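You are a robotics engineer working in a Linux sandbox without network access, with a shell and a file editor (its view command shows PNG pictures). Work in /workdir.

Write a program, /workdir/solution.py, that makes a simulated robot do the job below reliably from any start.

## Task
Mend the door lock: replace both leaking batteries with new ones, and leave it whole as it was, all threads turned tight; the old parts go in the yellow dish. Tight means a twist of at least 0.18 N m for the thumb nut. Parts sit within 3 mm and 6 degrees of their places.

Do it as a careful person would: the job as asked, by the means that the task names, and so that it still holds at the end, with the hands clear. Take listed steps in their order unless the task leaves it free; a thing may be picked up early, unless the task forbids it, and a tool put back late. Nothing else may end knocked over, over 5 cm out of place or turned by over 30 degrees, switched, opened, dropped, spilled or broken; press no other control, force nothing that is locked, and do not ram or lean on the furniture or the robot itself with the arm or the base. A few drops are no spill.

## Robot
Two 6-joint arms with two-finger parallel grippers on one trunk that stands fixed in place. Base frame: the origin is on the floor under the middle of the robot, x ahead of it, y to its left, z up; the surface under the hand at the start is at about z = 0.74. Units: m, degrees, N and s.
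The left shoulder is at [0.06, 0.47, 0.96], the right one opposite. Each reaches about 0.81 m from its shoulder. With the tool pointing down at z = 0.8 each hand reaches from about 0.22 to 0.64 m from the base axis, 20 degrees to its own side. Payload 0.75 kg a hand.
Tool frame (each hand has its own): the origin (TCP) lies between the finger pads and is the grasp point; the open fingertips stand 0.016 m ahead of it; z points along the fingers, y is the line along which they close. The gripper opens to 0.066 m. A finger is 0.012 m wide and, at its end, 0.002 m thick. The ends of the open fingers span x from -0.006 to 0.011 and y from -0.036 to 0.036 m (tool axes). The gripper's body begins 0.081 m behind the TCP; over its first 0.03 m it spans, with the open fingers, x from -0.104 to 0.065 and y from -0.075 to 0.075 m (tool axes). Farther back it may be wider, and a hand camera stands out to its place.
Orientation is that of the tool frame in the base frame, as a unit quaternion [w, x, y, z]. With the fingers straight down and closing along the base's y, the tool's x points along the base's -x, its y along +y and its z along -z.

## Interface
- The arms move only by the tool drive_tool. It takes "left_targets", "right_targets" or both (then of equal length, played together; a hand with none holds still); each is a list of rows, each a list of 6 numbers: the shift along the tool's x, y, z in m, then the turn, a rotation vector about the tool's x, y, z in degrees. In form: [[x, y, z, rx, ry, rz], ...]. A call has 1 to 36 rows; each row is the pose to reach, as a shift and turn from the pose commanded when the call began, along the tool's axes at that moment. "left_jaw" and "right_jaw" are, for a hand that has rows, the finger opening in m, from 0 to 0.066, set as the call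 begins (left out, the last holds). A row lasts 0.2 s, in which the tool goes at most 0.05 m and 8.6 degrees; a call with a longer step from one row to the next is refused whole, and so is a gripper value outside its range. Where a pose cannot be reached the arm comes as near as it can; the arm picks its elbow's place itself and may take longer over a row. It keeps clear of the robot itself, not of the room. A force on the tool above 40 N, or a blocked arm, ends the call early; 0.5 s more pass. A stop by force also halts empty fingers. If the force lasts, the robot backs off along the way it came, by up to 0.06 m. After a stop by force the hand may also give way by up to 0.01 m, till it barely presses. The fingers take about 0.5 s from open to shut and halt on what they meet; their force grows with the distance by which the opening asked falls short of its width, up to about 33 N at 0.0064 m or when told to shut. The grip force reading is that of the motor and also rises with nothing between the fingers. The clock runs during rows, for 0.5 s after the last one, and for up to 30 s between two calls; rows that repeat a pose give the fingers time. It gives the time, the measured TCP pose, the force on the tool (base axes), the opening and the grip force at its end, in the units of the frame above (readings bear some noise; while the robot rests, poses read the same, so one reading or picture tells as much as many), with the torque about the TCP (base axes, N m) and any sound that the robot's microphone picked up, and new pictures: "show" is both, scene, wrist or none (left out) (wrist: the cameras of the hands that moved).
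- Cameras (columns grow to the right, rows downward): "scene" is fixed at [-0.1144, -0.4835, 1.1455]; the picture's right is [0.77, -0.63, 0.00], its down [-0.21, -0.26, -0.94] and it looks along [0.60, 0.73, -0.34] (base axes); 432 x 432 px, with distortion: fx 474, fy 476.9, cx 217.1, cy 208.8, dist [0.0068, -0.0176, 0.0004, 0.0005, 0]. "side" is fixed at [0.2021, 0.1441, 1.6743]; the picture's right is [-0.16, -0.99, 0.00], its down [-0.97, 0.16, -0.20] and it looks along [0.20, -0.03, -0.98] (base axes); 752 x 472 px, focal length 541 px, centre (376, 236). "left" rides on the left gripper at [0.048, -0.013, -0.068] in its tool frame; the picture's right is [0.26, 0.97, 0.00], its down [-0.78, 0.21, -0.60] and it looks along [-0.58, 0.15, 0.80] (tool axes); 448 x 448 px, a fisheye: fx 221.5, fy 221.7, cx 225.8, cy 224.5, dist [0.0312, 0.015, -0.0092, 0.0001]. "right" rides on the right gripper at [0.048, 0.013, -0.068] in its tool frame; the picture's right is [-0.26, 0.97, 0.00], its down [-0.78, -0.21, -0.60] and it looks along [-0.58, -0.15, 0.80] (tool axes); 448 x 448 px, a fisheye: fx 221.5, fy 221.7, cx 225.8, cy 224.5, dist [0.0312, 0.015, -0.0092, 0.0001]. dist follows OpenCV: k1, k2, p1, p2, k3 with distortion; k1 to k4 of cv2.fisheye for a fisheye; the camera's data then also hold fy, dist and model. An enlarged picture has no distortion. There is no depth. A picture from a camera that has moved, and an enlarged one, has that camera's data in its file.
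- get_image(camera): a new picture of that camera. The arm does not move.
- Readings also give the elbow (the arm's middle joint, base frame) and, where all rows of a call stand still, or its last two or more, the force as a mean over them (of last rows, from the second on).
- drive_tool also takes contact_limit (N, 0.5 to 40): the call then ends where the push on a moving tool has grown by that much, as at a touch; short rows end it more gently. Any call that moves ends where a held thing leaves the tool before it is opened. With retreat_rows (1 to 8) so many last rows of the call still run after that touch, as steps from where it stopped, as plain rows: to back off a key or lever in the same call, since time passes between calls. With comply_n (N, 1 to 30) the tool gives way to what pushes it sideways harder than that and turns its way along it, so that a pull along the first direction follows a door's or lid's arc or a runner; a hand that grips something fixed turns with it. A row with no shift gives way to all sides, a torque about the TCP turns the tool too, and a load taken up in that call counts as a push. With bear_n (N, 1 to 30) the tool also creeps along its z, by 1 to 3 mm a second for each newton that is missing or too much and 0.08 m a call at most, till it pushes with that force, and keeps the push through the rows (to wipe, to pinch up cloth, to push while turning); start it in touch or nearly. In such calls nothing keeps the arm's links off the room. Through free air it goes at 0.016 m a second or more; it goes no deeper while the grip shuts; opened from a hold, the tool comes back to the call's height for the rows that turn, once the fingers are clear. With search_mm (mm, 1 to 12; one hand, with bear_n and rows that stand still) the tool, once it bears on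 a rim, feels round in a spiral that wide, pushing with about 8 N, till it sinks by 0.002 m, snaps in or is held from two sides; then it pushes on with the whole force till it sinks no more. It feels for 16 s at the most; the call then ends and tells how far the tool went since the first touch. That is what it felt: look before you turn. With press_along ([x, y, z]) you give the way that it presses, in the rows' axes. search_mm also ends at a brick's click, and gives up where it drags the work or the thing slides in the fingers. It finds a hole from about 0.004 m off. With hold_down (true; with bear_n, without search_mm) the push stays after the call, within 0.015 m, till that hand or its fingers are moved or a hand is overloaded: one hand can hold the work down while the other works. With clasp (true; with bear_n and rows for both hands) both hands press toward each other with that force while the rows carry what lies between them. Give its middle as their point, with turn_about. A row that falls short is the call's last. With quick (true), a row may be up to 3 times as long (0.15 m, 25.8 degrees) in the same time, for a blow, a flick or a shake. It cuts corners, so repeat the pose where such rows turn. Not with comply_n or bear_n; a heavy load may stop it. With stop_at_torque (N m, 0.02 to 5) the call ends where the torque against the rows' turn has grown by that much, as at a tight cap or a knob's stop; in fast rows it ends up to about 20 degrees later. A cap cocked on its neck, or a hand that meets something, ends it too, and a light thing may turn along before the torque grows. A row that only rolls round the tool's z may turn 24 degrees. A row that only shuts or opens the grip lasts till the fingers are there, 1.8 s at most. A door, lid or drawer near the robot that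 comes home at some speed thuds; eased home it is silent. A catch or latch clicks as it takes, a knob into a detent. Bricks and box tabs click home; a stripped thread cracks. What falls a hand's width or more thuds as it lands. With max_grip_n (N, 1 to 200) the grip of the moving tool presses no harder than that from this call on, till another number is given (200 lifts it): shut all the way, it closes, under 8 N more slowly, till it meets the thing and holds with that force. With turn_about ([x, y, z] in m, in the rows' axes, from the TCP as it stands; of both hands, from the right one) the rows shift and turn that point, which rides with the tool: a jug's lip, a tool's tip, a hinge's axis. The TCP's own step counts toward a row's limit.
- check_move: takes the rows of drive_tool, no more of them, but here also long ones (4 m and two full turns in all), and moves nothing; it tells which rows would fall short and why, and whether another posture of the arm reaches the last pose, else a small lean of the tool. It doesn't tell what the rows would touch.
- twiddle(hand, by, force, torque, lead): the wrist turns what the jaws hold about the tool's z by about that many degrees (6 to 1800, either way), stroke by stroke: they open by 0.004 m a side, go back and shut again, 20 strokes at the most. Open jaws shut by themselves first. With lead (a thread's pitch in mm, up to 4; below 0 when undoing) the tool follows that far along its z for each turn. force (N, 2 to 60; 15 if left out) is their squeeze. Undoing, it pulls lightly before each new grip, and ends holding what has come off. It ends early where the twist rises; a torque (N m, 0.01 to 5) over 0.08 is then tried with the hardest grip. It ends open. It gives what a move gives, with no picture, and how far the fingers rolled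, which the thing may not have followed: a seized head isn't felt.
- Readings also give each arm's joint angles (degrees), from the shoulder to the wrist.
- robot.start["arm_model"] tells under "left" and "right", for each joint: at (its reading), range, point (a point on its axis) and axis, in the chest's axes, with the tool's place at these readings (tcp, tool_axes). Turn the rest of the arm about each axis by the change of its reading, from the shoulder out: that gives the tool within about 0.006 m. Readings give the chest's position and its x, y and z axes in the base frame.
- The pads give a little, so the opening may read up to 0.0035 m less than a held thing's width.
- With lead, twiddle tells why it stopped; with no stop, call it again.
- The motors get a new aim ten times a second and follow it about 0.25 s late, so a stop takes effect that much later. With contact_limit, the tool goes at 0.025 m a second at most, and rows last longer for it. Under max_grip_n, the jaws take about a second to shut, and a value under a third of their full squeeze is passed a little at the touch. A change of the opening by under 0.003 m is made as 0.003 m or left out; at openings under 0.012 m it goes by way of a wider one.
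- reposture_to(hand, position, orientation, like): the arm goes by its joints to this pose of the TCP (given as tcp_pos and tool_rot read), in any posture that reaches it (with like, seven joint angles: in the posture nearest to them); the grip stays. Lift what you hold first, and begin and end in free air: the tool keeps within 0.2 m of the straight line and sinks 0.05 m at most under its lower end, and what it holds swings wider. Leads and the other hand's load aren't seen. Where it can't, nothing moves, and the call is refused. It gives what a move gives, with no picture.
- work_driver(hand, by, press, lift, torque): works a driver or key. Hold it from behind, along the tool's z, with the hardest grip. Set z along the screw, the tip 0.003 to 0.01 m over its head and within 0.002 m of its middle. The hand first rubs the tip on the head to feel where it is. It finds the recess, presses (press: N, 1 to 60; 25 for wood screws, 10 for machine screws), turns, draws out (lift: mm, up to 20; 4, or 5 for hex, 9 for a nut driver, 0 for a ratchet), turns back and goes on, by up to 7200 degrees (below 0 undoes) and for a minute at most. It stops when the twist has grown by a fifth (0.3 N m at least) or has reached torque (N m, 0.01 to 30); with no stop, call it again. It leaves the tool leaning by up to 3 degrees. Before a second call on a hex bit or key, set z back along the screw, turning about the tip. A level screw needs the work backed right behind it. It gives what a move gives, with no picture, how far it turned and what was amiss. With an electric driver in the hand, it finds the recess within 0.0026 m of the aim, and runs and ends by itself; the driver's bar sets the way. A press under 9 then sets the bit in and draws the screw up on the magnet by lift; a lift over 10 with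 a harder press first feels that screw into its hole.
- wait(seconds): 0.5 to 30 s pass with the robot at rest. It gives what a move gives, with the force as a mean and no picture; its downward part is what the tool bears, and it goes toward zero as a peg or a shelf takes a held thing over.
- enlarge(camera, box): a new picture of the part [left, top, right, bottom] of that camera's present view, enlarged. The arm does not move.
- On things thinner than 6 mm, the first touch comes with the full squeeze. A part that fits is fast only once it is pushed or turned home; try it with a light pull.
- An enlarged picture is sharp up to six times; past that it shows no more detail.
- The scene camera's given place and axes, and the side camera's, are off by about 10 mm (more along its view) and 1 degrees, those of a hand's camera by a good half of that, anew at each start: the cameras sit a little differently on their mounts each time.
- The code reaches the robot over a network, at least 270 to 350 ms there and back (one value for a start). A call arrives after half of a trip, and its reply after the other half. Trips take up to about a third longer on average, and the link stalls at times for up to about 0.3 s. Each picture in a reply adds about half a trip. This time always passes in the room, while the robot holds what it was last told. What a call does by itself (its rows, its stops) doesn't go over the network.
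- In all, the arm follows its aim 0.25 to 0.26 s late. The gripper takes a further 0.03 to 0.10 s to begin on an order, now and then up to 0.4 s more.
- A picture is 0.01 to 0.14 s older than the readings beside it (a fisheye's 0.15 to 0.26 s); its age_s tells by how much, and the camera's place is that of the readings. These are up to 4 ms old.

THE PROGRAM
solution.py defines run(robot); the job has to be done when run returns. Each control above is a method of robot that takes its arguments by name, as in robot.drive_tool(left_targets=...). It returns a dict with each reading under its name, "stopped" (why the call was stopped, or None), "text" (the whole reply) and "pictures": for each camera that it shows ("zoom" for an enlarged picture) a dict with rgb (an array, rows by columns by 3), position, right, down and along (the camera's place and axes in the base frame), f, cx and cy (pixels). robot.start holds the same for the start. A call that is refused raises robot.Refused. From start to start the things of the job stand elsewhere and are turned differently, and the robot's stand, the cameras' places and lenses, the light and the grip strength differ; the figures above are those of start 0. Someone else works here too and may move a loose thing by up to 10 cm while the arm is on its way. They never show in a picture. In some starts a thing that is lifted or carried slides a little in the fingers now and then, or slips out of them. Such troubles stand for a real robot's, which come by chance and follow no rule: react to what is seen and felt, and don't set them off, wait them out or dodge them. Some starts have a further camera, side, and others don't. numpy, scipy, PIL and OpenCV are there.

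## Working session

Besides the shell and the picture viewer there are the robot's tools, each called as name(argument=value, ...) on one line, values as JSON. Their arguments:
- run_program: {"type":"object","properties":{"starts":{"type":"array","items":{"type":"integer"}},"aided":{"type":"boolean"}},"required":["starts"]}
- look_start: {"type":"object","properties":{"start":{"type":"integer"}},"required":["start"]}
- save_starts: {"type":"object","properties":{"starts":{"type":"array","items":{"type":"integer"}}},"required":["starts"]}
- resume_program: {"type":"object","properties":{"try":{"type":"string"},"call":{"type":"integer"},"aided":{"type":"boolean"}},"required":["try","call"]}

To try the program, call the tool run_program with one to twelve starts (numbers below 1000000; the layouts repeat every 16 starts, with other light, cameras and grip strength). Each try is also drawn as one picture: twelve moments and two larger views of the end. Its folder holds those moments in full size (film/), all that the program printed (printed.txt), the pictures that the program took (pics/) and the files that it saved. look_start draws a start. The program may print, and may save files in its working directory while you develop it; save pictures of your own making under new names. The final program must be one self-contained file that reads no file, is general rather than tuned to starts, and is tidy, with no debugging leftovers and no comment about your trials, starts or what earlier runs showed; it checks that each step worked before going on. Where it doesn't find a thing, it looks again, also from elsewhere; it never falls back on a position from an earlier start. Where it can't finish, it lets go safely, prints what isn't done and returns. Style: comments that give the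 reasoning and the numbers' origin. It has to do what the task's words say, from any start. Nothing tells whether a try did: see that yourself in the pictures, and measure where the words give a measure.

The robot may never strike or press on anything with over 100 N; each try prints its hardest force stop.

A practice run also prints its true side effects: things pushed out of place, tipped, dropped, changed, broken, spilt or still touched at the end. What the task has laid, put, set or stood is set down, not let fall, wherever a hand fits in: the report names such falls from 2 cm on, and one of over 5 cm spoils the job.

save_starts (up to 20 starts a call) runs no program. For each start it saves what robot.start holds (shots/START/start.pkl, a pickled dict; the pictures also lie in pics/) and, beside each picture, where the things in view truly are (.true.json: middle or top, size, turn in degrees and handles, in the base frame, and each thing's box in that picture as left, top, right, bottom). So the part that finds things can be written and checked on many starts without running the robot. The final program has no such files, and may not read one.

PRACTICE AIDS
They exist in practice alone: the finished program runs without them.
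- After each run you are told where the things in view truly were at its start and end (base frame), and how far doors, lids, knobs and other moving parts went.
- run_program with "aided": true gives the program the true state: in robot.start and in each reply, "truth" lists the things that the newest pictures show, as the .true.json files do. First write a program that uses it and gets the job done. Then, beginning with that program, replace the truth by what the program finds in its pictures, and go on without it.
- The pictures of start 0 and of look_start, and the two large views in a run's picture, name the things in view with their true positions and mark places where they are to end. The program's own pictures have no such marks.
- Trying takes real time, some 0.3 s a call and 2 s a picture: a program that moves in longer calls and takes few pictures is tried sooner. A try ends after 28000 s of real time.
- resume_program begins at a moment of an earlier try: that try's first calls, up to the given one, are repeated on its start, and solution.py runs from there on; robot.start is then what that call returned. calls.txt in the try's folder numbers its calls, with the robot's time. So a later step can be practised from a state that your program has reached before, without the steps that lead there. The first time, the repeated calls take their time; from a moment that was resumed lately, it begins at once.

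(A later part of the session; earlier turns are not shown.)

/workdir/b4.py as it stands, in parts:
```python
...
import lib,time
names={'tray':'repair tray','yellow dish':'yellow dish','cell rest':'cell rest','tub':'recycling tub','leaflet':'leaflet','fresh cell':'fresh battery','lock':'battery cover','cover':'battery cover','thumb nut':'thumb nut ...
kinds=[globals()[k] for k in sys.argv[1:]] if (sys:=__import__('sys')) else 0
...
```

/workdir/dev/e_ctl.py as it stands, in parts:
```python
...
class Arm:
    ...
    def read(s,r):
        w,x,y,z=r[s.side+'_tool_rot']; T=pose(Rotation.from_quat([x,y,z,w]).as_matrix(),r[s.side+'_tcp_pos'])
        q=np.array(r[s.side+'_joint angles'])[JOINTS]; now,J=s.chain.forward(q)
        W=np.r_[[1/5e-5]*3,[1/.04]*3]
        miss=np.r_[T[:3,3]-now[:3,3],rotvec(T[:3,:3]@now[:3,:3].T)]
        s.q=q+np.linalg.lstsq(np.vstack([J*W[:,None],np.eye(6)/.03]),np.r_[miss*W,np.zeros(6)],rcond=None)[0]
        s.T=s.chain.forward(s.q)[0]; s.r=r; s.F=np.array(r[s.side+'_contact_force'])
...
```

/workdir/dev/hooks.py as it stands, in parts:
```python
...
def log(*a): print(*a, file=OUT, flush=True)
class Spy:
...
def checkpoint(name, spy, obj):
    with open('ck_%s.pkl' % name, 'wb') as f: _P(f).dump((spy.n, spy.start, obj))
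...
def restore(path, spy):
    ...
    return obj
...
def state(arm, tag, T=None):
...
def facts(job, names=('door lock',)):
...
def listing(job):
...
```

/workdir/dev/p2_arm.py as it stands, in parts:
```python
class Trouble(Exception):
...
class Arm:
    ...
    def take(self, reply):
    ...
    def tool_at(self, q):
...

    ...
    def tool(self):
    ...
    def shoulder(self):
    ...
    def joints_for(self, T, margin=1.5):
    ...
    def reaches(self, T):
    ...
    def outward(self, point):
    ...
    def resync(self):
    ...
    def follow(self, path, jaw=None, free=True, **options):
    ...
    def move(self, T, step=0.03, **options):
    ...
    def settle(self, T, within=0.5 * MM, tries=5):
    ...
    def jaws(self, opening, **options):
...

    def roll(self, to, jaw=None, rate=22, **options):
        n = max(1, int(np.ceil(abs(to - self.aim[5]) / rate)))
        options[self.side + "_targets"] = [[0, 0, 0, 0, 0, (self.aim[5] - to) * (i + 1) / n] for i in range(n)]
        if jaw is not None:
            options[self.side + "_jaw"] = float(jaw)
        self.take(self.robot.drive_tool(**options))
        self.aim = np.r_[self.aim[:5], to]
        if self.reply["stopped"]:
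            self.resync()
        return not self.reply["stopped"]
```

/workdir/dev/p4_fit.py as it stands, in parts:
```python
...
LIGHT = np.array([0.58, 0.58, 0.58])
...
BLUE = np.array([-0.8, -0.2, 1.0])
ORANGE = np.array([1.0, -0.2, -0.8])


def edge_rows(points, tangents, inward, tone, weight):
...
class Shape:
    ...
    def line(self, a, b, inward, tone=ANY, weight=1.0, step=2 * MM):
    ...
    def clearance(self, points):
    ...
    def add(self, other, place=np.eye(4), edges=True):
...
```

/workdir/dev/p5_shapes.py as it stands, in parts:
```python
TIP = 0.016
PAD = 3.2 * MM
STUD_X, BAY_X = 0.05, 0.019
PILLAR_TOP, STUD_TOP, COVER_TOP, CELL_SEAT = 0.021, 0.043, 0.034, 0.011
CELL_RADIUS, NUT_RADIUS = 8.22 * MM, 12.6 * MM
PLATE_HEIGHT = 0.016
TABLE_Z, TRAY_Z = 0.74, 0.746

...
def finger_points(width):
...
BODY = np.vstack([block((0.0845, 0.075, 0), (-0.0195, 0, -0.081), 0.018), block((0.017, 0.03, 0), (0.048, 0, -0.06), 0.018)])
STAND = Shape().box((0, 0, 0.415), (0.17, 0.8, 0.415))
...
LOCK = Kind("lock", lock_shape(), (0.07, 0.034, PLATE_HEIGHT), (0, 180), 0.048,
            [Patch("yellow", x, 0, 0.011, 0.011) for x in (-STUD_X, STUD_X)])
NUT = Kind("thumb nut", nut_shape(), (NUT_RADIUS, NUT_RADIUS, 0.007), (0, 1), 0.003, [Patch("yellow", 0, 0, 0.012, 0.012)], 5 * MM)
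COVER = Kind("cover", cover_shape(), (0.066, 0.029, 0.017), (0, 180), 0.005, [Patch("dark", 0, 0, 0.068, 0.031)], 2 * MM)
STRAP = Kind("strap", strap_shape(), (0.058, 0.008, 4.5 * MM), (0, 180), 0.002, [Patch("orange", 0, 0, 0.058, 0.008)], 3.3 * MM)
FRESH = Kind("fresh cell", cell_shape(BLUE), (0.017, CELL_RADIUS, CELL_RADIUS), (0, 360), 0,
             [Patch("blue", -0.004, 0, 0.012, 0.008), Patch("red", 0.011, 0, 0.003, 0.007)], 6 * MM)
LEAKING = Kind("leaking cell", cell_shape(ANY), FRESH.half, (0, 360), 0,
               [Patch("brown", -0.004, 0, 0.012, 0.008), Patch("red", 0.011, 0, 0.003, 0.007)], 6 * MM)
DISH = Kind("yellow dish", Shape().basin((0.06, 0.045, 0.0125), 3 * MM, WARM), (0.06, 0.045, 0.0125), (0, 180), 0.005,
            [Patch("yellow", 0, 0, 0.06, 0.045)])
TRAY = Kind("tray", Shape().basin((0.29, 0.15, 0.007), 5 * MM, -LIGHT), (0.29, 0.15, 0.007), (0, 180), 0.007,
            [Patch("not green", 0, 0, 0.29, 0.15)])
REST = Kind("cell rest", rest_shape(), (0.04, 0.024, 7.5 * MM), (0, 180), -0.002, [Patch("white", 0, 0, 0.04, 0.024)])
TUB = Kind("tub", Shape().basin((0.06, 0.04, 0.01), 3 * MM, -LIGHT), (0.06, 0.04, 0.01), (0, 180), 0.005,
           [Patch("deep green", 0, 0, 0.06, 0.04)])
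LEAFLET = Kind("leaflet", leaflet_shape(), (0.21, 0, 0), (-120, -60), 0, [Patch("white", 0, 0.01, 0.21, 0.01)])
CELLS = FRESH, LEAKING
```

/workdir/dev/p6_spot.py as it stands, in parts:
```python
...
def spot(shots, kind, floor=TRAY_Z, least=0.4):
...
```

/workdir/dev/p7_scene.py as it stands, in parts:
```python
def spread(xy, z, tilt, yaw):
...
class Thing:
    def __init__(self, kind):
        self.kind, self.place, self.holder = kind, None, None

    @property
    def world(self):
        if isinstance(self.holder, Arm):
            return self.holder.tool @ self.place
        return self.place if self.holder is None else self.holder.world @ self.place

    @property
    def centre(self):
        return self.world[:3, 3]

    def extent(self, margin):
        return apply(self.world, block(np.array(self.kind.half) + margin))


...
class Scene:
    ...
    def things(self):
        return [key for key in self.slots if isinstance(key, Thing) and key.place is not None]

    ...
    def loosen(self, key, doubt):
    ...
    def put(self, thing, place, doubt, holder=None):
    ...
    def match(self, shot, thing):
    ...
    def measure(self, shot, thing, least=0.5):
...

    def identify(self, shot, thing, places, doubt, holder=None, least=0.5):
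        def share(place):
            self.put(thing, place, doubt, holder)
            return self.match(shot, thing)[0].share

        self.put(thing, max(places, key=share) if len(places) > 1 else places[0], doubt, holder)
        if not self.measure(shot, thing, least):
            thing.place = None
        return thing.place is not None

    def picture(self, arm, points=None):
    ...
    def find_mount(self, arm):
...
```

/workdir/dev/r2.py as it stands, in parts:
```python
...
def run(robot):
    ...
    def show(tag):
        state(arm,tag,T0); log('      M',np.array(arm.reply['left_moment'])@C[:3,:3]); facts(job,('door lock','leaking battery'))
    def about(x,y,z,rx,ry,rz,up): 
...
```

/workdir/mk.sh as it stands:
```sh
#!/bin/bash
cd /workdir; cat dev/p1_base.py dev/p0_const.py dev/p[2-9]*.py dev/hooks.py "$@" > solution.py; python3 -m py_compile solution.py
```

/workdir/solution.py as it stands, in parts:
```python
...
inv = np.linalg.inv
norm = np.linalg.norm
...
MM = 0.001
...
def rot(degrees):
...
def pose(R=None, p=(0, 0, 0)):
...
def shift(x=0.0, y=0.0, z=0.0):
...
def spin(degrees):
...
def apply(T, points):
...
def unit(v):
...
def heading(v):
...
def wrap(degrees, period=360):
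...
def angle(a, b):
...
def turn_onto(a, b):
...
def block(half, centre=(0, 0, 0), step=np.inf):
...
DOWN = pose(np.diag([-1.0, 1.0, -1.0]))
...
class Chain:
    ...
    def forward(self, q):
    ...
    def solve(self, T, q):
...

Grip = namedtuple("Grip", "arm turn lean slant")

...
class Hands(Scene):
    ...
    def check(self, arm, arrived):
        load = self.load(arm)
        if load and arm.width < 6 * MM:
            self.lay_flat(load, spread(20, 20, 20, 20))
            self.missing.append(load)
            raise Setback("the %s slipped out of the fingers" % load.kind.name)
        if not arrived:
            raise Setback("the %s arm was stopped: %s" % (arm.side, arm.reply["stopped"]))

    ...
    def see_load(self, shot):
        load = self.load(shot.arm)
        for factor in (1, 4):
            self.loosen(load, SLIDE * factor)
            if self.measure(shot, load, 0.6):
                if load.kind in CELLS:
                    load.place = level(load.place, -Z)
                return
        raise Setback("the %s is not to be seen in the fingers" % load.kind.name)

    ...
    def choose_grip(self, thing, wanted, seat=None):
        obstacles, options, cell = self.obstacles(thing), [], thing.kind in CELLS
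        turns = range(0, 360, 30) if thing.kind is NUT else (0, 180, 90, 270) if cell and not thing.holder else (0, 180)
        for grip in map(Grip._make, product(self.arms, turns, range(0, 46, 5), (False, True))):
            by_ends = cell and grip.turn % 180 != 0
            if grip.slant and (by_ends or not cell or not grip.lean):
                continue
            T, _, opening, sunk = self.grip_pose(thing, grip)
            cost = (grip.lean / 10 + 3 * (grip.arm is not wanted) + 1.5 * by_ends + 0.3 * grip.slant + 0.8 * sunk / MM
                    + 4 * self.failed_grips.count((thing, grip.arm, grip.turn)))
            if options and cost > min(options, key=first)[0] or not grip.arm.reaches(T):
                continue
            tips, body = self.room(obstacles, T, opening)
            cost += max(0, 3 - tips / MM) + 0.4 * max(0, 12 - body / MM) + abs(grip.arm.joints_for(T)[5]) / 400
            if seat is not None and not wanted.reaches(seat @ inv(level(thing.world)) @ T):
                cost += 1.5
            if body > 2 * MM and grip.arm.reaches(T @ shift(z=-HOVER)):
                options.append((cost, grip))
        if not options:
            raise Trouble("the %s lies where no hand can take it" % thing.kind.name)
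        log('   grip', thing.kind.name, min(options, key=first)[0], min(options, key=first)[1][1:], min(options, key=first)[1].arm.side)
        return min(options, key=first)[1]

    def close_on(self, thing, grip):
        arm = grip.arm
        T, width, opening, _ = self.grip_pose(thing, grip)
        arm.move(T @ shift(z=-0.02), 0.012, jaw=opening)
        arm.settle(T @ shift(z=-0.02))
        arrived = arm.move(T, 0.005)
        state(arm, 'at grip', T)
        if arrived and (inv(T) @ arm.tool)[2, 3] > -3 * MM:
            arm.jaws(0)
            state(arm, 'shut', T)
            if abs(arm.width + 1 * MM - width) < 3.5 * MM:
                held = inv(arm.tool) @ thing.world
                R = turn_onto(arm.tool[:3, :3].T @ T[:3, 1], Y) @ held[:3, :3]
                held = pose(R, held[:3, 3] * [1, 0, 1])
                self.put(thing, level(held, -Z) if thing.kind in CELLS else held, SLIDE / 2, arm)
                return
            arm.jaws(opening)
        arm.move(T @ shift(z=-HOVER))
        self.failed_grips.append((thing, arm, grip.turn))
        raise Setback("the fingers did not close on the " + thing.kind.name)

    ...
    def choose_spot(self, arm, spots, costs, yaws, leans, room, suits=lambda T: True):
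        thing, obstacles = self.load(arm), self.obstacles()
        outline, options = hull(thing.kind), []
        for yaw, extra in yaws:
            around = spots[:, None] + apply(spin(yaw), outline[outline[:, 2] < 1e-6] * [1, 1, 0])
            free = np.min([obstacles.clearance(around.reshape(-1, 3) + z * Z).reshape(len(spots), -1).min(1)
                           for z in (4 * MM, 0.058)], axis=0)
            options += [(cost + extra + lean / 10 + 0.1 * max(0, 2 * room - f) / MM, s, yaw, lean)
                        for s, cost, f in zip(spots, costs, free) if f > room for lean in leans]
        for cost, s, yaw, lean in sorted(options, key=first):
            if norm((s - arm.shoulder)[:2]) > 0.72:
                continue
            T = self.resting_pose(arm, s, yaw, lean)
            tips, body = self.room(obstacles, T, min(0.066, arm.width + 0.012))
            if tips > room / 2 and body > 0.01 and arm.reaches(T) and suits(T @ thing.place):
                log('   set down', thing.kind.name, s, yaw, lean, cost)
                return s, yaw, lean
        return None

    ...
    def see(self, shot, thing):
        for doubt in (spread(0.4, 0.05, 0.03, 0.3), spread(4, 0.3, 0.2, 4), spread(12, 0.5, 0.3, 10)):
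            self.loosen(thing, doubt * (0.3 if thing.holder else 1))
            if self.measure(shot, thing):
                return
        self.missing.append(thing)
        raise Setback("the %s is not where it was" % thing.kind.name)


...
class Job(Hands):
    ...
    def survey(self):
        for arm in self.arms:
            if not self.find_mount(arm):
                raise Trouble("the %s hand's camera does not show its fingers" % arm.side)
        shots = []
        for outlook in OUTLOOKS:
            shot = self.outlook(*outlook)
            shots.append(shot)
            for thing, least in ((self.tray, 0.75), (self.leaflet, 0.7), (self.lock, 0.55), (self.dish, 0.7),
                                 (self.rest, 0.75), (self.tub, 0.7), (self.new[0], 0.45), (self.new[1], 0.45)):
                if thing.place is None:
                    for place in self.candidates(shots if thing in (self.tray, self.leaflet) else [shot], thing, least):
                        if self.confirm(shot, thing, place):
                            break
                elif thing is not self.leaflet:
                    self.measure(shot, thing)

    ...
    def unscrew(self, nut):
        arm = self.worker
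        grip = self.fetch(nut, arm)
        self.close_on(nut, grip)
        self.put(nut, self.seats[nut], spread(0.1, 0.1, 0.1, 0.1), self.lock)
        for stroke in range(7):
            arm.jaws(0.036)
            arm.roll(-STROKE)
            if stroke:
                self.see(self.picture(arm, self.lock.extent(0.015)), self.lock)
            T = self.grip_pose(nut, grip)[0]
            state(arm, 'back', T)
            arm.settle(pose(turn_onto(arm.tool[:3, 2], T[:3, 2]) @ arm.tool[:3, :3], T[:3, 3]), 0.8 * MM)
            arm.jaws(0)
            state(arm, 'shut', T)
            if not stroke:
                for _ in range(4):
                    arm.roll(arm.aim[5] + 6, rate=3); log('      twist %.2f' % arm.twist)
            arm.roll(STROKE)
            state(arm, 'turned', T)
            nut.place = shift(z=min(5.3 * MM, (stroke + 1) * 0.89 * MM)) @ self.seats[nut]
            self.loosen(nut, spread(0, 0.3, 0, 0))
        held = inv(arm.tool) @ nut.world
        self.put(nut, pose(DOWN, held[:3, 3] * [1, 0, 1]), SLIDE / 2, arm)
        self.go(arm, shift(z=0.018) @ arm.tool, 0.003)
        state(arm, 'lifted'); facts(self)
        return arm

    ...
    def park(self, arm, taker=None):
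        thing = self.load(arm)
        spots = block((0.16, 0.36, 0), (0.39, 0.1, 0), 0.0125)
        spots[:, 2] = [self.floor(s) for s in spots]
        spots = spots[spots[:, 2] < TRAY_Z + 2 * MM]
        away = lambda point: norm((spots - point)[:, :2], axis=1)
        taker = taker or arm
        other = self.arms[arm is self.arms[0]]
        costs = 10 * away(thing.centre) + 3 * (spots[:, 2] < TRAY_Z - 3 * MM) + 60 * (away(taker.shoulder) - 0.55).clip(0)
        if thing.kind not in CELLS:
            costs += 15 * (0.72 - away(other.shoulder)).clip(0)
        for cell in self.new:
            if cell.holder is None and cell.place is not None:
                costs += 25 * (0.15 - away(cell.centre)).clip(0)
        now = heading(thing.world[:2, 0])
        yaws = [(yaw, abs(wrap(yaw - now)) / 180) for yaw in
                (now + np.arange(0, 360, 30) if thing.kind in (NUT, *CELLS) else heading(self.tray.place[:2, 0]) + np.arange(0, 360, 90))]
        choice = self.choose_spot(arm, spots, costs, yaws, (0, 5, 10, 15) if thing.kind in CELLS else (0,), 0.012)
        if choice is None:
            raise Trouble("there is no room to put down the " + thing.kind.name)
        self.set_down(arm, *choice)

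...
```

View /workdir/m.png

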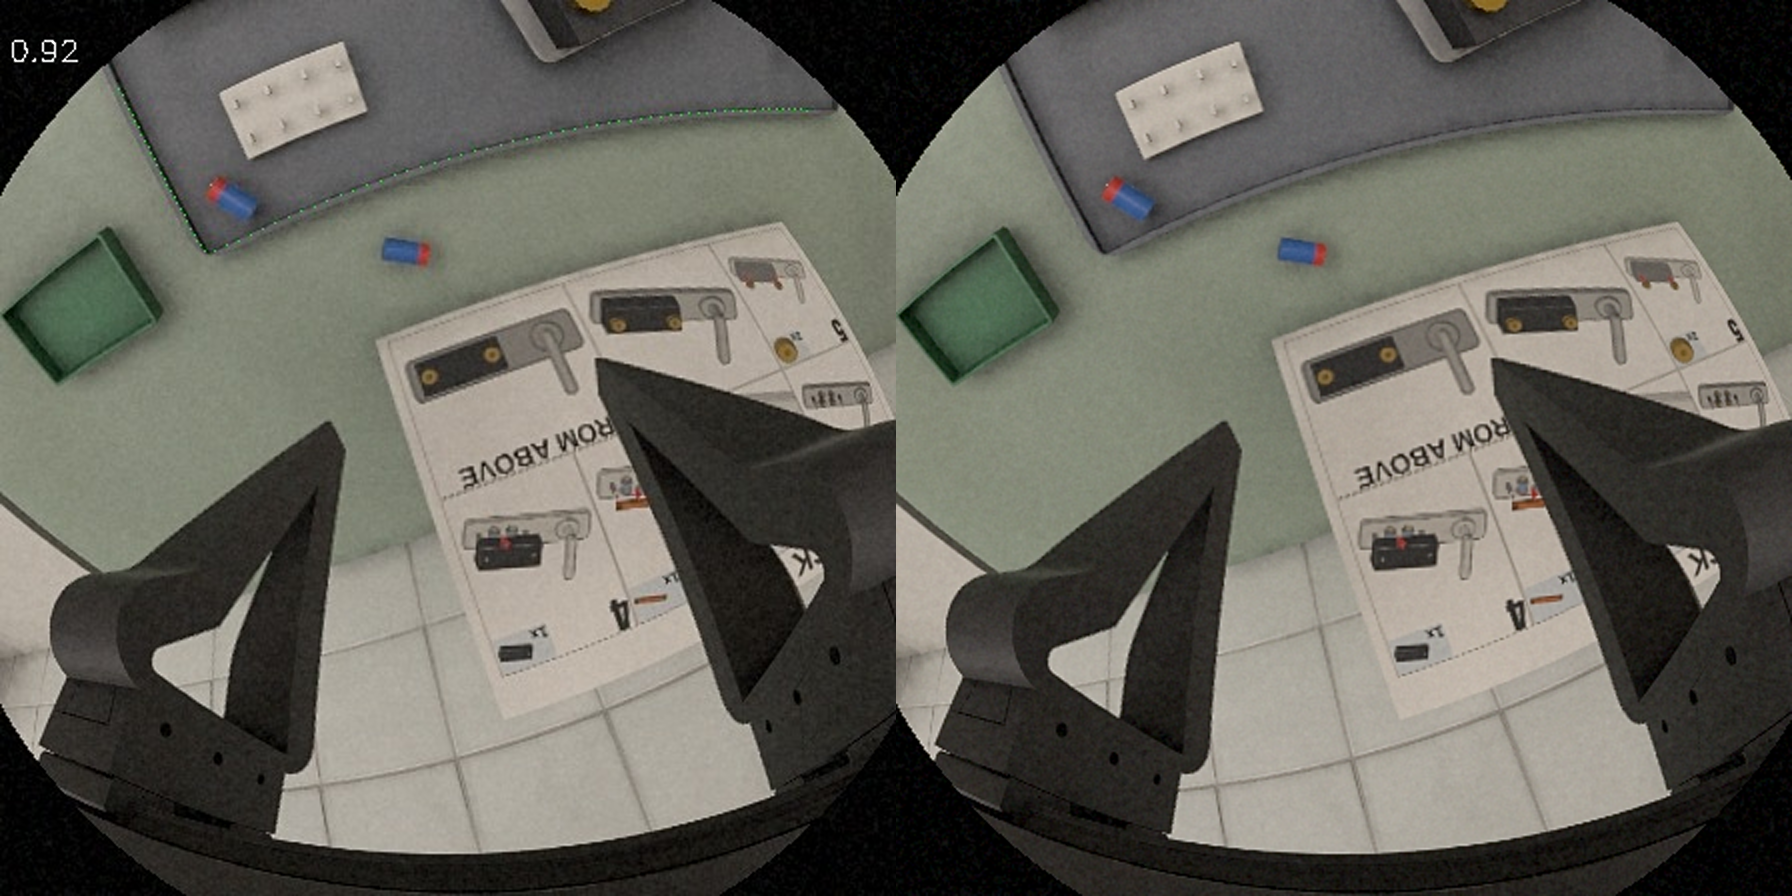

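```bash
cd /workdir && rm -rf dev_old2 && cp -r dev dev_old2 && python3 - <<'E'
import re
p='dev/p4_fit.py'; s=open(p).read()
s=s.replace("ORANGE = np.array([1.0, -0.2, -0.8])\n","ORANGE = np.array([1.0, -0.2, -0.8])\nGREY = np.array([0.3, -1.5, 1.2])\n"); open(p,'w').write(s)
p='dev/p5_shapes.py'; s=open(p).read()
s=s.replace("basin((0.29, 0.15, 0.007), 5 * MM, -LIGHT)","basin((0.29, 0.15, 0.007), 6 * MM, GREY)"); open(p,'w').write(s)
p='dev/p7_scene.py'; s=open(p).read()
s=s.replace('''    def identify(self''','''    def probe(self, shot, thing, doubt):
        known = self.P.copy()
        self.loosen(thing, doubt)
        found, surprise, *_ = self.match(shot, thing)
        self.P = known
        return found.share, surprise

    def identify(self''')
open(p,'w').write(s)
E
cat > dev/p8_hands.py <<'E'


class Setback(Trouble):
    pass


Grip = namedtuple("Grip", "arm turn lean slant")

HOVER = 0.045
SLIDE = np.array([1.2 * MM, 0.15 * MM, 1.0 * MM, 0.4, 3.0, 0.4])


def level(T, up=Z):
    side = unit(np.cross(up, T[:3, 0]))
    return pose(np.c_[T[:3, 0], side, np.cross(T[:3, 0], side)], T[:3, 3])


def hull(kind):
    if kind in CELLS:
        return np.array([rot([a, 0, 0]) @ p for a in range(0, 360, 30) for p in block((0.016, 0, 0), CELL_RADIUS * Z, 0.012)])
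    if kind is NUT:
        return np.array([rot([0, 0, a]) @ p for a in range(0, 360, 30) for p in block((0, 0, kind.half[2]), NUT_RADIUS * X)])
    return block(kind.half, step=0.012)


class Hands(Scene):
    def __init__(self, robot):
        super().__init__(robot)
        self.lock, self.tray, self.dish = Thing(LOCK), Thing(TRAY), Thing(DISH)
        self.failed_grips, self.missing = [], []

    def load(self, arm):
        return next((thing for thing in self.things if thing.holder is arm), None)

    def other(self, arm):
        return self.arms[arm is self.arms[0]]

    def obstacles(self, but=None):
        shape = Shape().add(STAND)
        for thing in self.things:
            if thing is not but and not isinstance(thing.holder, Arm):
                shape.add(thing.kind.shape, thing.world, False)
        return shape

    def floor(self, point):
        for basin, height in ((self.dish, DISH_Z), (self.tray, TRAY_Z)):
            if basin.covers(point):
                return height
        return TABLE_Z

    def room(self, obstacles, T, opening):
        body = apply(T, BODY)
        return (obstacles.clearance(apply(T, finger_points(opening))).min(),
                min(obstacles.clearance(body).min(), body[:, 2].min() - TRAY_Z))

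    def stow(self, arm):
        T = shift(0.30, arm.shoulder[1], 1.0) @ DOWN
        if norm(arm.tool[:3, 3] - T[:3, 3]) > 0.03:
            self.travel(arm, T)

    def travel(self, arm, T, jaw=None):
        load, obstacles = self.load(arm), self.obstacles()
        points = np.vstack([finger_points(max(arm.width, jaw or 0)), BODY])
        if load:
            points = np.vstack([points, apply(load.place, hull(load.kind))])
        margin = 0.012 if load else 0.025
        path = [arm.q] + arm.line(T, 0.025)
        lifts = []
        for q in path:
            here, lift = apply(arm.tool_at(q), points), 0.0
            while lift < 0.12 and min(obstacles.clearance(here + lift * Z).min(), here[:, 2].min() + lift - TRAY_Z) < margin:
                lift += 0.005
            lifts.append(lift)
        lifts[0] = lifts[-1] = 0
        raised = [arm.chain.solve(shift(z=lift) @ arm.chain.forward(q)[0], q)
                  for q, lift in zip(path, maximum_filter1d(lifts, 3))]
        self.check(arm, arm.follow([q for q in raised if q is not None] + path[-1:], None if load else jaw))

    def check(self, arm, arrived=True):
        load = self.load(arm)
        if load and arm.width < 6 * MM:
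            self.lay_flat(load, spread(20, 20, 20, 20))
            self.missing.append(load)
            raise Setback("the %s slipped out of the fingers" % load.kind.name)
        if not arrived:
            raise Setback("the %s arm was stopped: %s" % (arm.side, arm.reply["stopped"]))

    def go(self, arm, T, step=0.01, **options):
        self.check(arm, arm.move(T, step, **options))

    def see_load(self, shot):
        load = self.load(shot.arm)
        for factor in (1, 4):
            self.loosen(load, SLIDE * factor)
            if self.measure(shot, load, 0.55):
                if load.kind in CELLS:
                    load.place = level(load.place, -Z)
                return
        raise Setback("the %s is not to be seen in the fingers" % load.kind.name)

    def grip_pose(self, thing, grip):
        kind, centre = thing.kind, thing.centre
        body = level(thing.world) if kind in CELLS else thing.world
        down = grip.arm.lean(centre, grip.lean)[:3, :3] @ -Z
        closing = (body @ spin(grip.turn))[:3, 1]
        if grip.slant:
            across = unit(np.cross(body[:3, 0], down))
            closing = across * np.sign(across @ closing)
        down = unit(down - (down @ closing) * closing)
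        width = 2 * kind.half[1 if grip.turn % 180 == 0 or kind is NUT else 0]
        opening = min(0.066, width + 0.0106)
        T = pose(np.c_[np.cross(closing, down), closing, down], centre) @ shift(0 if kind is NUT else -PAD, 0, kind.bite - TIP)
        sunk = max(0, min(self.floor(centre), centre[2] - kind.half[2]) - apply(T, finger_points(opening))[:, 2].min())
        return T @ shift(z=-sunk), width, opening, sunk

    def choose_grip(self, thing, wanted):
        obstacles, options = self.obstacles(thing), []
        mounted = thing.holder is self.lock
        cell = thing.kind in CELLS and not mounted
        turns = range(0, 360, 30) if thing.kind is NUT else (0, 180, 90, 270) if cell else (0, 180)
        for grip in map(Grip._make, product(self.arms, turns, range(0, 1 if mounted else 46, 5), (False, True))):
            by_ends = cell and grip.turn % 180 != 0
            if grip.slant and (by_ends or not cell or not grip.lean):
                continue
            T, _, opening, sunk = self.grip_pose(thing, grip)
            cost = (grip.lean / 10 + 3 * (grip.arm is not wanted) + 1.5 * by_ends + 0.3 * grip.slant + 0.8 * sunk / MM
                    + 4 * self.failed_grips.count((thing, grip.arm, grip.turn)))
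            if options and cost > min(options, key=first)[0] or not grip.arm.reaches(T):
                continue
            tips, body = self.room(obstacles, T, opening)
            cost += max(0, 3 - tips / MM) + 0.4 * max(0, 12 - body / MM) + abs(grip.arm.joints_for(T)[5]) / 400
            if body > 2 * MM and grip.arm.reaches(T @ shift(z=-HOVER)):
                options.append((cost, grip))
        if not options:
            raise Trouble("the %s lies where no hand can take it" % thing.kind.name)
        log('   grip', thing.kind.name, '%.2f' % min(options, key=first)[0], min(options, key=first)[1][1:], min(options, key=first)[1].arm.side)
        return min(options, key=first)[1]

    def reach_for(self, thing, grip):
        arm = grip.arm
        T, _, opening, _ = self.grip_pose(thing, grip)
        arm.move(T @ shift(z=-0.02), 0.012, jaw=opening)
        arm.settle(T @ shift(z=-0.02))
        arrived = arm.move(T, 0.005)
        state(arm, 'at grip', T)
        if not arrived or (inv(T) @ arm.tool)[2, 3] < -3 * MM:
            self.failed_grips.append((thing, arm, grip.turn))
            raise Setback("the fingers did not get round the " + thing.kind.name)

    def shut_on(self, thing, grip):
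        arm = grip.arm
        arm.jaws(0)
        state(arm, 'shut')
        if abs(arm.width + 1 * MM - self.grip_pose(thing, grip)[1]) > 3.5 * MM:
            self.failed_grips.append((thing, arm, grip.turn))
            raise Setback("the fingers did not close on the " + thing.kind.name)

    def hold(self, thing, grip):
        arm = grip.arm
        held = inv(arm.tool) @ thing.world
        closing = arm.tool[:3, :3].T @ self.grip_pose(thing, grip)[0][:3, 1]
        held = pose(DOWN if thing.kind is NUT else turn_onto(closing, Y) @ held[:3, :3], held[:3, 3] * [1, 0, 1])
        self.put(thing, level(held, -Z) if thing.kind in CELLS else held, SLIDE / 2, arm)

    def withdraw(self, arm):
        arm.jaws(min(0.066, arm.width + 0.0115))
        self.go(arm, arm.tool @ shift(z=-HOVER), 0.012)

    def resting_pose(self, arm, spot_, yaw, lean):
        thing = self.load(arm)
        T = arm.lean(spot_, lean) @ shift(*spot_) @ spin(yaw) @ inv(thing.place)
        lowest = apply(T, np.vstack([apply(thing.place, hull(thing.kind)), finger_points(arm.width)]))[:, 2].min()
        return shift(z=self.floor(spot_) - lowest) @ T

    def choose_spot(self, arm, spots, costs, yaws, leans, room):
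        thing, obstacles = self.load(arm), self.obstacles()
        outline, options = hull(thing.kind), []
        for yaw, extra in yaws:
            around = spots[:, None] + apply(spin(yaw), outline[outline[:, 2] < 1e-6] * [1, 1, 0])
            free = np.min([obstacles.clearance(around.reshape(-1, 3) + z * Z).reshape(len(spots), -1).min(1)
                           for z in (4 * MM, 0.058)], axis=0)
            options += [(cost + extra + lean / 10 + 0.1 * max(0, 2 * room - f) / MM, s, yaw, lean)
                        for s, cost, f in zip(spots, costs, free) if f > room for lean in leans]
        for cost, s, yaw, lean in sorted(options, key=first):
            if norm((s - arm.shoulder)[:2]) > 0.72:
                continue
            T = self.resting_pose(arm, s, yaw, lean)
            tips, body = self.room(obstacles, T, min(0.066, arm.width + 0.012))
            if tips > room / 2 and body > 0.01 and arm.reaches(T) and arm.reaches(shift(z=0.035) @ T):
                log('   set down', thing.kind.name, s * 1000, '%.0f' % yaw, lean, '%.2f' % cost)
                return s, yaw, lean
        return None

    def set_down(self, arm, spot_, yaw, lean, basin=None):
        thing = self.load(arm)
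        self.travel(arm, shift(z=0.035 if basin else 0.02) @ self.resting_pose(arm, spot_, yaw, lean))
        self.see_load(self.picture(arm, thing.extent(0.012)))
        if basin:
            before = basin.place
            self.see(self.picture(arm, basin.extent(0.01)), basin)
            spot_ = apply(basin.place @ inv(before), spot_)
        T = self.resting_pose(arm, spot_, yaw, lean)
        self.go(arm, shift(z=0.012) @ T)
        self.go(arm, shift(z=-2 * MM) @ T, 0.004)
        state(arm, 'down', T)
        arm.follow([arm.q])
        self.lay_flat(thing, spread(2, 1, 0.5, 4))
        self.withdraw(arm)
        self.see(self.picture(arm, thing.extent(0.025)), thing)

    def lay_flat(self, thing, doubt):
        x, y, _ = thing.centre
        self.put(thing, shift(x, y, self.floor(thing.centre) + thing.kind.half[2]) @ spin(heading(thing.world[:2, 0])), doubt)

    def see(self, shot, thing):
        for doubt in (spread(0.4, 0.05, 0.03, 0.3), spread(4, 0.3, 0.2, 4), spread(12, 0.5, 0.3, 10)):
            self.loosen(thing, doubt * (0.3 if thing.holder else 1))
            if self.measure(shot, thing):
                return
        self.missing.append(thing)
        raise Setback("the %s is not where it was" % thing.kind.name)
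E
python3 - <<'E'
p='/workdir/dev/p5_shapes.py'; s=open(p).read()
s=s.replace("TABLE_Z, TRAY_Z = 0.74, 0.746","TABLE_Z, TRAY_Z, DISH_Z = 0.74, 0.746, 0.75"); open(p,'w').write(s)
p='/workdir/dev/p7_scene.py'; s=open(p).read()
s=s.replace('''    def extent(self, margin):''','''    def covers(self, point):
        return self.place is not None and (np.abs(apply(inv(self.world), point)[:2]) < self.kind.half[:2]).all()

    def extent(self, margin):'''); open(p,'w').write(s)
E
cat > dev/p9_job.py <<'E'


OUTLOOKS = [(0, 0.36, 0.06, 0), (0, 0.38, 0.28, 0), (0, 0.50, 0.14, 15), (1, 0.36, -0.14, 0), (1, 0.50, -0.08, 15)]
STROKE = 160
THREAD = 5.3 * MM
TWIST = 0.27
Way = namedtuple("Way", "clear entry rest press")
WAYS = {NUT.name: Way(0.009, 0.009, THREAD, 3 * MM), COVER.name: Way(STUD_TOP, 0.012, 0, 3 * MM),
        STRAP.name: Way(0.022, 0.022, 0, 3 * MM), FRESH.name: Way(0.04, 0.018, 0, 7 * MM)}


class Job(Hands):
    def __init__(self, robot):
        super().__init__(robot)
        self.leaflet, self.rest, self.tub = Thing(LEAFLET), Thing(REST), Thing(TUB)
        self.cover, self.strap = Thing(COVER), Thing(STRAP)
        self.nuts, self.old, self.new = ([Thing(kind), Thing(kind)] for kind in (NUT, LEAKING, FRESH))
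        self.seats = {self.cover: shift(z=COVER_TOP / 2), self.strap: shift(z=PILLAR_TOP + 4.5 * MM)}
        for side, nut, old, new in zip((1, -1), self.nuts, self.old, self.new):
            self.seats[nut] = shift(side * STUD_X, 0, COVER_TOP + 7 * MM)
            self.seats[old] = self.seats[new] = shift(-side * BAY_X, 0, CELL_SEAT) @ spin(90)

    def nearest_arm(self, thing):
        return min(self.arms, key=lambda arm: norm((thing.centre - arm.shoulder)[:2]))

    @property
    def worker(self):
        return self.nearest_arm(self.lock)

    def mount(self, part, height=0.0):
        play = 0.1 if part.kind is NUT else 0.6
        self.put(part, shift(z=height) @ self.seats[part], spread(play, 0.2, 0.2, play), self.lock)

    def height(self, part):
        return (inv(self.lock.place) @ part.world)[2, 3] - self.seats[part][2, 3]

    def outlook(self, side, x, y, lean):
        arm, point = self.arms[side], np.array([x, y, 1.0])
        self.stow(self.other(arm))
        self.travel(arm, arm.lean(point, lean) @ shift(*point) @ DOWN, 0.066)
        return self.picture(arm)

    def candidates(self, shots, thing, least):
        found = spot(shots, thing.kind, TABLE_Z if thing in (self.tray, self.leaflet, self.tub) else TRAY_Z, least)
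        others = [t for t in self.things if t is not thing and t.kind is thing.kind]
        for score, place in found:
            point = place[:3, 3]
            printed = thing is not self.leaflet and self.leaflet in self.things and apply(inv(self.leaflet.place), point)[1] > 0.01
            if not printed and all(norm(point - t.centre) > 0.022 for t in others):
                log('   spot', thing.kind.name, '%.2f' % score, point, '%.0f' % heading(place[:2, 0]))
                yield place

    def survey(self):
        for arm in self.arms:
            if not self.find_mount(arm):
                raise Trouble("the %s hand's camera does not show its fingers" % arm.side)
        for part in (self.cover, *self.nuts):
            self.mount(part)
        shots = []
        for outlook in OUTLOOKS:
            shot = self.outlook(*outlook)
            shots.append(shot)
            for thing, least in ((self.tray, 0.75), (self.leaflet, 0.7), (self.lock, 0.55), (self.dish, 0.7),
                                 (self.rest, 0.75), (self.tub, 0.7), (self.new[0], 0.45), (self.new[1], 0.45)):
                if thing.place is None:
                    for place in self.candidates(shots if thing in (self.tray, self.leaflet) else [shot], thing, least):
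                        if self.confirm(shot, thing, place):
                            break
                elif thing is not self.leaflet:
                    self.measure(shot, thing)
        self.missing = [thing for thing in (self.tray, self.lock, self.dish, *self.new) if thing.place is None]

    def confirm(self, shot, thing, place):
        if thing is self.leaflet:
            self.put(thing, place, spread(10, 1, 0.1, 2))
            return True
        if thing is self.lock:
            return self.identify(shot, thing, [place, place @ spin(180)], spread(8, 0.7, 0.1, 3))
        doubt = spread(8, 3, 6, 12) if thing.kind in CELLS else spread(10, 0.7, 0.1, 3 if thing is self.tray else 5)
        return self.identify(shot, thing, [place], doubt)

    def find(self, thing):
        outlooks = list(OUTLOOKS)
        if thing.place is not None:
            x, y, _ = thing.centre
            arm = self.nearest_arm(thing)
            x, y, _ = thing.centre - 0.08 * arm.outward(thing.centre)
            outlooks.insert(0, (self.arms.index(arm), x, y, 15))
        thing.place = None
        for outlook in outlooks:
            shot = self.outlook(*outlook)
            if any(self.confirm(shot, thing, place) for place in self.candidates([shot], thing, 0.3)):
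                return
        raise Trouble("the %s is nowhere to be seen" % thing.kind.name)

    def look_at_lock(self, arm):
        shot = self.picture(arm, self.lock.extent(0.015))
        self.see(shot, self.lock)
        return shot

    def fetch(self, thing, wanted):
        mounted = thing.holder is self.lock
        for back in ((HOVER,) if mounted else (0.08, HOVER)):
            grip = self.choose_grip(thing, wanted)
            arm = grip.arm
            self.stow(self.other(arm))
            T, _, opening, _ = self.grip_pose(thing, grip)
            self.travel(arm, T @ shift(z=-back), max(opening, 0.05))
            if mounted:
                shot = self.look_at_lock(arm)
            else:
                shot = self.picture(arm, thing.extent(0.06 if back > HOVER else 0.02))
                if back > HOVER:
                    for landmark in (self.tray, self.rest, self.dish):
                        if landmark.place is not None:
                            self.measure(shot, landmark, 0.6)
            self.see(shot, thing)
        self.reach_for(thing, grip)
        return grip

    def regrip(self, nut, grip, wrist):
        arm = grip.arm
        arm.jaws(0.036)
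        arm.roll(wrist)
        shot = self.look_at_lock(arm)
        self.loosen(nut, spread(0, 0.5, 0, 0))
        self.measure(shot, nut)
        log('      nut height %.2f' % (self.height(nut) * 1000))
        T = self.grip_pose(nut, grip)[0]
        arm.settle(pose(turn_onto(arm.tool[:3, 2], T[:3, 2]) @ arm.tool[:3, :3], T[:3, 3]), 0.8 * MM)
        state(arm, 'back', T)
        self.shut_on(nut, grip)

    def comes_off(self, part, grip, lift):
        arm, start = grip.arm, grip.arm.tool
        self.hold(part, grip)
        if part.kind is LEAKING:
            self.lever(part, arm)
        self.go(arm, shift(z=lift) @ start, 0.003)
        share, moved = self.probe(self.picture(arm, self.lock.extent(0.015)), self.lock, spread(2, 5, 2, 2))
        state(arm, 'lifted', start); facts(self); log('      lock moved', share, moved[:3] * 1000, moved[3:])
        if moved[2] < lift / 3:
            return True
        self.go(arm, start, 0.003)
        return False

    def lever(self, cell, arm):
        start, body = arm.tool, level(cell.world)

        def tilted(end, degrees, lift):
            pivot = body @ shift(end * 0.015)
            return shift(z=lift) @ pivot @ pose(rot([0, end * degrees, 0])) @ inv(pivot) @ start

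        end = np.sign(body[:3, 0] @ arm.outward(cell.centre)) * -1
        for degrees, lift in ((8, 3 * MM), (20, 4 * MM), (20, 8 * MM)):
            self.go(arm, tilted(end, degrees, lift), 0.002, free=False)
            state(arm, 'lever', start); facts(self, ('door lock', 'leaking battery'))

    def take_off(self, part):
        grip = self.fetch(part, self.worker)
        arm = grip.arm
        if part.kind is NUT:
            for _ in range(int((THREAD - self.height(part)) / MM * 180 / STROKE) + 2):
                self.regrip(part, grip, -STROKE)
                if self.height(part) < 0.5 * MM:
                    for _ in range(4):
                        arm.roll(arm.aim[5] + 6, rate=3); log('      twist %.2f' % arm.twist)
                self.check(arm, arm.roll(STROKE))
                part.place = shift(z=min(THREAD - self.height(part), MM * STROKE / 180)) @ part.place
        else:
            self.shut_on(part, grip)
        place, start = part.place, arm.tool
        if not self.comes_off(part, grip, 0.018):
            self.put(part, place, spread(0.3, 0.5, 0.3, 0.5), self.lock)
            raise Setback("the %s has not come off" % part.kind.name)
        self.go(arm, shift(z=0.05 if part.kind is COVER else 0.035) @ start, 0.008)
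        if part is self.cover:
            for inner in (self.strap, *self.old):
                if inner.place is None:
                    self.mount(inner)

    def pick(self, thing, wanted):
        if thing.holder is self.lock:
            self.take_off(thing)
        elif not isinstance(thing.holder, Arm):
            grip = self.fetch(thing, wanted)
            self.shut_on(thing, grip)
            self.hold(thing, grip)
            self.go(grip.arm, shift(z=0.025) @ grip.arm.tool)
        arm = thing.holder
        self.see_load(self.picture(arm, thing.extent(0.012)))
        return arm

    def park(self, arm, taker):
        thing = self.load(arm)
        spots = block((0.16, 0.36, 0), (0.39, 0.1, 0), 0.0125)
        spots[:, 2] = [self.floor(s) for s in spots]
        spots = spots[spots[:, 2] < DISH_Z]
        away = lambda point: norm((spots - point)[:, :2], axis=1)
        costs = 10 * away(thing.centre) + 3 * (spots[:, 2] < TRAY_Z) + 60 * (away(taker.shoulder) - 0.55).clip(0)
        if thing.kind not in CELLS:
            costs += 15 * (0.72 - away(self.other(arm).shoulder)).clip(0)
        for cell in self.new:
            if cell.holder is None:
                costs += 25 * (0.15 - away(cell.centre)).clip(0)
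        now = heading(thing.world[:2, 0])
        yaws = [(yaw, abs(wrap(yaw - now)) / 180) for yaw in
                (now + np.arange(0, 360, 30) if thing.kind in (NUT, *CELLS) else heading(self.tray.place[:2, 0]) + np.arange(0, 360, 90))]
        choice = self.choose_spot(arm, spots, costs, yaws, (0, 5, 10, 15) if thing.kind in CELLS else (0,), 0.012)
        if choice is None:
            raise Trouble("there is no room to put down the " + thing.kind.name)
        self.set_down(arm, *choice)

    def lay_aside(self, part):
        if part.holder:
            self.park(self.pick(part, self.worker), self.worker)

    def throw_out(self, cell):
        while cell.holder or not self.dish.covers(cell.centre):
            arm = self.pick(cell, self.nearest_arm(self.dish))
            spots = apply(self.dish.place, block((0.04, 0.024, 0), (0, 0, -8.5 * MM), 0.008))
            now = heading(cell.world[:2, 0])
            choice = self.choose_spot(arm, spots, 10 * norm(spots - self.dish.centre, axis=1),
                                      [(now + turn, abs(turn) / 180) for turn in range(-165, 181, 15)], range(0, 26, 5), 0.006)
            if choice:
                self.set_down(arm, *choice, self.dish)
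            else:
                self.park(arm, self.other(arm))
        self.put(cell, inv(self.dish.place) @ cell.place, spread(2, 0.5, 1, 5), self.dish)

    def seat_pose(self, part, height):
        return self.lock.place @ shift(z=height) @ self.seats[part] @ inv(part.place)

    def sits_well(self, part):
        T, arm = self.seat_pose(part, 0), part.holder
        if part.kind is NUT:
            return angle(T[:3, 2], -Z) < 4 and abs(part.place[0, 3]) < 2 * MM and arm is self.worker
        pad = apply(inv(part.place), [PAD, 0, TIP - part.kind.bite])
        central = part.kind is not FRESH or abs(pad[0]) < 2 * MM and abs(part.place[1, 0]) < 0.3
        log('      sits', '%.1f' % angle(T[:3, 2], -Z), pad * 1000)
        return central and angle(T[:3, 2], -Z) < 11 and arm is self.worker and arm.reaches(T)

    def insert(self, part):
        arm, way = part.holder, WAYS[part.kind.name]
        if part.kind is NUT:
            chosen = arm.tool_at(np.r_[arm.joints_for(shift(*(self.lock.place @ self.seats[part])[:3, 3]) @ DOWN)[:5], 60])
            part.place = part.place @ spin(heading((inv(chosen) @ self.seat_pose(part, 0))[:2, 0]) * -1)
        if part is self.cover:
            side = self.lock.place[:3, 1] * np.sign(self.lock.place[:3, 1] @ -arm.outward(self.lock.centre))
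            self.travel(arm, shift(*0.065 * side) @ self.seat_pose(part, way.clear + 0.015))
            self.look_at_lock(arm)
        self.travel(arm, self.seat_pose(part, way.clear + 0.012))
        for height in (way.clear + 0.012, way.entry + 4 * MM):
            arm.settle(self.seat_pose(part, height), 0.8 * MM)
            self.check(arm)
            if part is not self.cover:
                self.look_at_lock(arm)
            self.see_load(self.picture(arm, part.extent(0.012)))
            state(arm, 'over', self.seat_pose(part, height))
        arm.settle(self.seat_pose(part, height), 0.4 * MM)
        state(arm, 'lined up', self.seat_pose(part, height))
        if not self.sits_well(part):
            raise Setback("the %s has slid in the fingers" % part.kind.name)
        for height in (max(way.entry - 9 * MM, way.rest), way.rest - way.press):
            self.go(arm, self.seat_pose(part, height), 0.002, free=False)
            state(arm, 'in', self.seat_pose(part, way.rest)); facts(self, ('door lock', 'fresh battery'))
            if self.height(part) > way.entry - (1.8 * MM if part.kind is NUT else 4 * MM) and height < way.entry - 5 * MM:
                raise Setback("the %s did not go in" % part.kind.name)
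        if part.kind is NUT:
            arm.roll(-STROKE, rate=12)
            state(arm, 'first turn', self.seat_pose(part, way.rest))
        arm.follow([arm.q])
        self.mount(part, way.rest)

    def tighten(self, nut, grip):
        arm = grip.arm
        for _ in range(12):
            self.regrip(nut, grip, STROKE)
            height = self.height(nut)
            if height > THREAD - 1.5 * MM:
                arm.move(shift(z=-3 * MM) @ arm.tool, free=False)
            free = arm.roll(-STROKE, rate=22 if height > 1.8 * MM else 4, stop_at_torque=TWIST)
            state(arm, 'turned'); log('      twist %.2f' % arm.twist); facts(self)
            if not free:
                return
            arm.follow([arm.q])
            nut.place = shift(z=-min(height, MM * STROKE / 180)) @ nut.place
        raise Trouble("the thumb nut does not come tight")

    def install(self, part):
        arm, grip = self.worker, Grip(self.worker, 0, 0, False)
        if part.holder is not self.lock:
            while not self.sits_well(self.load(self.pick(part, arm))):
                self.park(part.holder, arm)
            self.insert(part)
        elif part.kind is NUT:
            grip = self.fetch(part, arm)
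        if part.kind is NUT:
            self.tighten(part, grip)
        self.withdraw(arm)
        arm.jaws(0.066)
        shot = self.look_at_lock(arm)
        share, off = self.probe(shot, part, spread(0.5, 2, 2, 1))
        log('      SEATED', part.kind.name, '%.2f' % share, 'h %.1f' % (self.height(part) * 1000), off[:3] * 1000, off[3:])

    def recover(self):
        for arm in self.arms:
            if arm.tool[2, 3] < 0.85:
                if self.load(arm):
                    self.go(arm, shift(z=0.03) @ arm.tool)
                else:
                    self.withdraw(arm)
        while self.missing:
            self.find(self.missing[0])
            self.missing.pop(0)

    def persist(self, step, thing):
        for attempt in range(8):
            try:
                if attempt or self.missing:
                    self.recover()
                return step(thing)
            except Setback as setback:
                print("Trying again:", setback); log('SETBACK', setback)
        raise Trouble("eight tries with the %s have failed" % thing.kind.name)

    def steps(self):
        return ([(self.lay_aside, part) for part in (*self.nuts, self.cover, self.strap)]
                + [(self.throw_out, cell) for cell in self.old]
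                + [(self.install, part) for part in (*self.new, self.strap, self.cover, *self.nuts)])
E
python3 - <<'E'
p='/workdir/dev/p7_scene.py'; s=open(p).read()
s=s.replace('''        return [key for key in self.slots if isinstance(key, Thing) and key.place is not None]''','''        return [key for key in self.slots if isinstance(key, Thing) and key.known]''')
s=s.replace('''    @property
    def world(self):''','''    @property
    def known(self):
        return self.place is not None and (not isinstance(self.holder, Thing) or self.holder.known)

    @property
    def world(self):''')
open(p,'w').write(s)
p='/workdir/dev/p2_arm.py'; s=open(p).read()
a=s.index("    def roll(self")
s=s[:a]+'''    def roll(self, to, rate=22, **options):
        n = max(1, int(np.ceil(abs(to - self.aim[5]) / rate)))
        for wrists in np.array_split(np.linspace(self.aim[5], to, n + 1)[1:], (n + 35) // 36):
            options[self.side + "_targets"] = [[0, 0, 0, 0, 0, self.aim[5] - wrist] for wrist in wrists]
            self.take(self.robot.drive_tool(**options))
            self.aim = np.r_[self.aim[:5], wrists[-1]]
            if self.reply["stopped"]:
                self.resync()
                return False
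        return True
'''
open(p,'w').write(s)
E
cat > dev/r3.py <<'E'
FROM=None   # (try, step)
def run(robot):
    robot=Spy(robot); job=Job(robot); k0=0
    try:
        if FROM: job=restore('/workdir/runs/%s/ck_%d.pkl'%FROM,robot); k0=FROM[1]
        else: job.survey(); listing(job)
        for k,(step,thing) in list(enumerate(job.steps()))[k0:]:
            checkpoint(k,robot,job); log('STEP',k,step.__name__,thing.kind.name)
            job.persist(step,thing)
        checkpoint(12,robot,job); listing(job)
        for arm in job.arms: job.stow(arm)
        log('DONE'); print('DONE')
    except Trouble as e:
        log('TROUBLE',e); print('TROUBLE',e); listing(job)
E
./mk.sh dev/r3.py && echo ok
```

```text
ok
```

run_program(starts=[0], aided=true)

```text
start 0: the program ran to its end; ended at 1232 s after 575 calls; force stops 0; side effects: none; picture: runs/020_start0/film.png
truly, at the start (base frame, m): door lock middle [0.392, 0.184, 0.778], turned -71.0 degrees; battery cover middle [0.379, 0.121, 0.779], turned -71.0 degrees; fresh battery middle [0.541, -0.064, 0.748], turned -31.0 degrees; fresh battery middle [0.456, -0.158, 0.755], turned 121.0 degrees; thumb nut middle [0.363, 0.169, 0.803], turned -71.0 degrees; thumb nut middle [0.395, 0.074, 0.803], turned -71.0 degrees; yellow dish top [0.279, -0.101, 0.75], turned -90.0 degrees; yellow dish middle [0.279, -0.101, 0.758], turned -90.0 degrees; repair tray middle [0.34, 0.093, 0.747], turned -90.0 degrees; cell rest middle [0.414, -0.097, 0.753], turned -90.0 degrees; leaflet middle [0.7, 0.099, 0.873], turned -90.0 degrees; recycling tub middle [0.468, -0.31, 0.75], turned -90.0 degrees
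truly, at the end (base frame, m): door lock middle [0.39, 0.182, 0.778], turned -72.0 degrees; battery cover middle [0.376, 0.12, 0.779], turned -72.0 degrees; fresh battery middle [0.382, 0.101, 0.773], turned -72.0 degrees; fresh battery middle [0.371, 0.138, 0.773], turned -73.0 degrees; thumb nut middle [0.361, 0.167, 0.803], turned 42.0 degrees; thumb nut middle [0.391, 0.072, 0.803], turned -35.0 degrees; leaking battery middle [0.278, -0.08, 0.759], turned -71.0 degrees; leaking battery middle [0.285, -0.115, 0.759], turned -71.0 degrees; yellow dish top [0.28, -0.102, 0.75], turned -90.0 degrees; recycling tub middle [0.468, -0.31, 0.75], turned -90.0 degrees; yellow dish middle [0.28, -0.102, 0.758], turned -90.0 degrees
DONE
```

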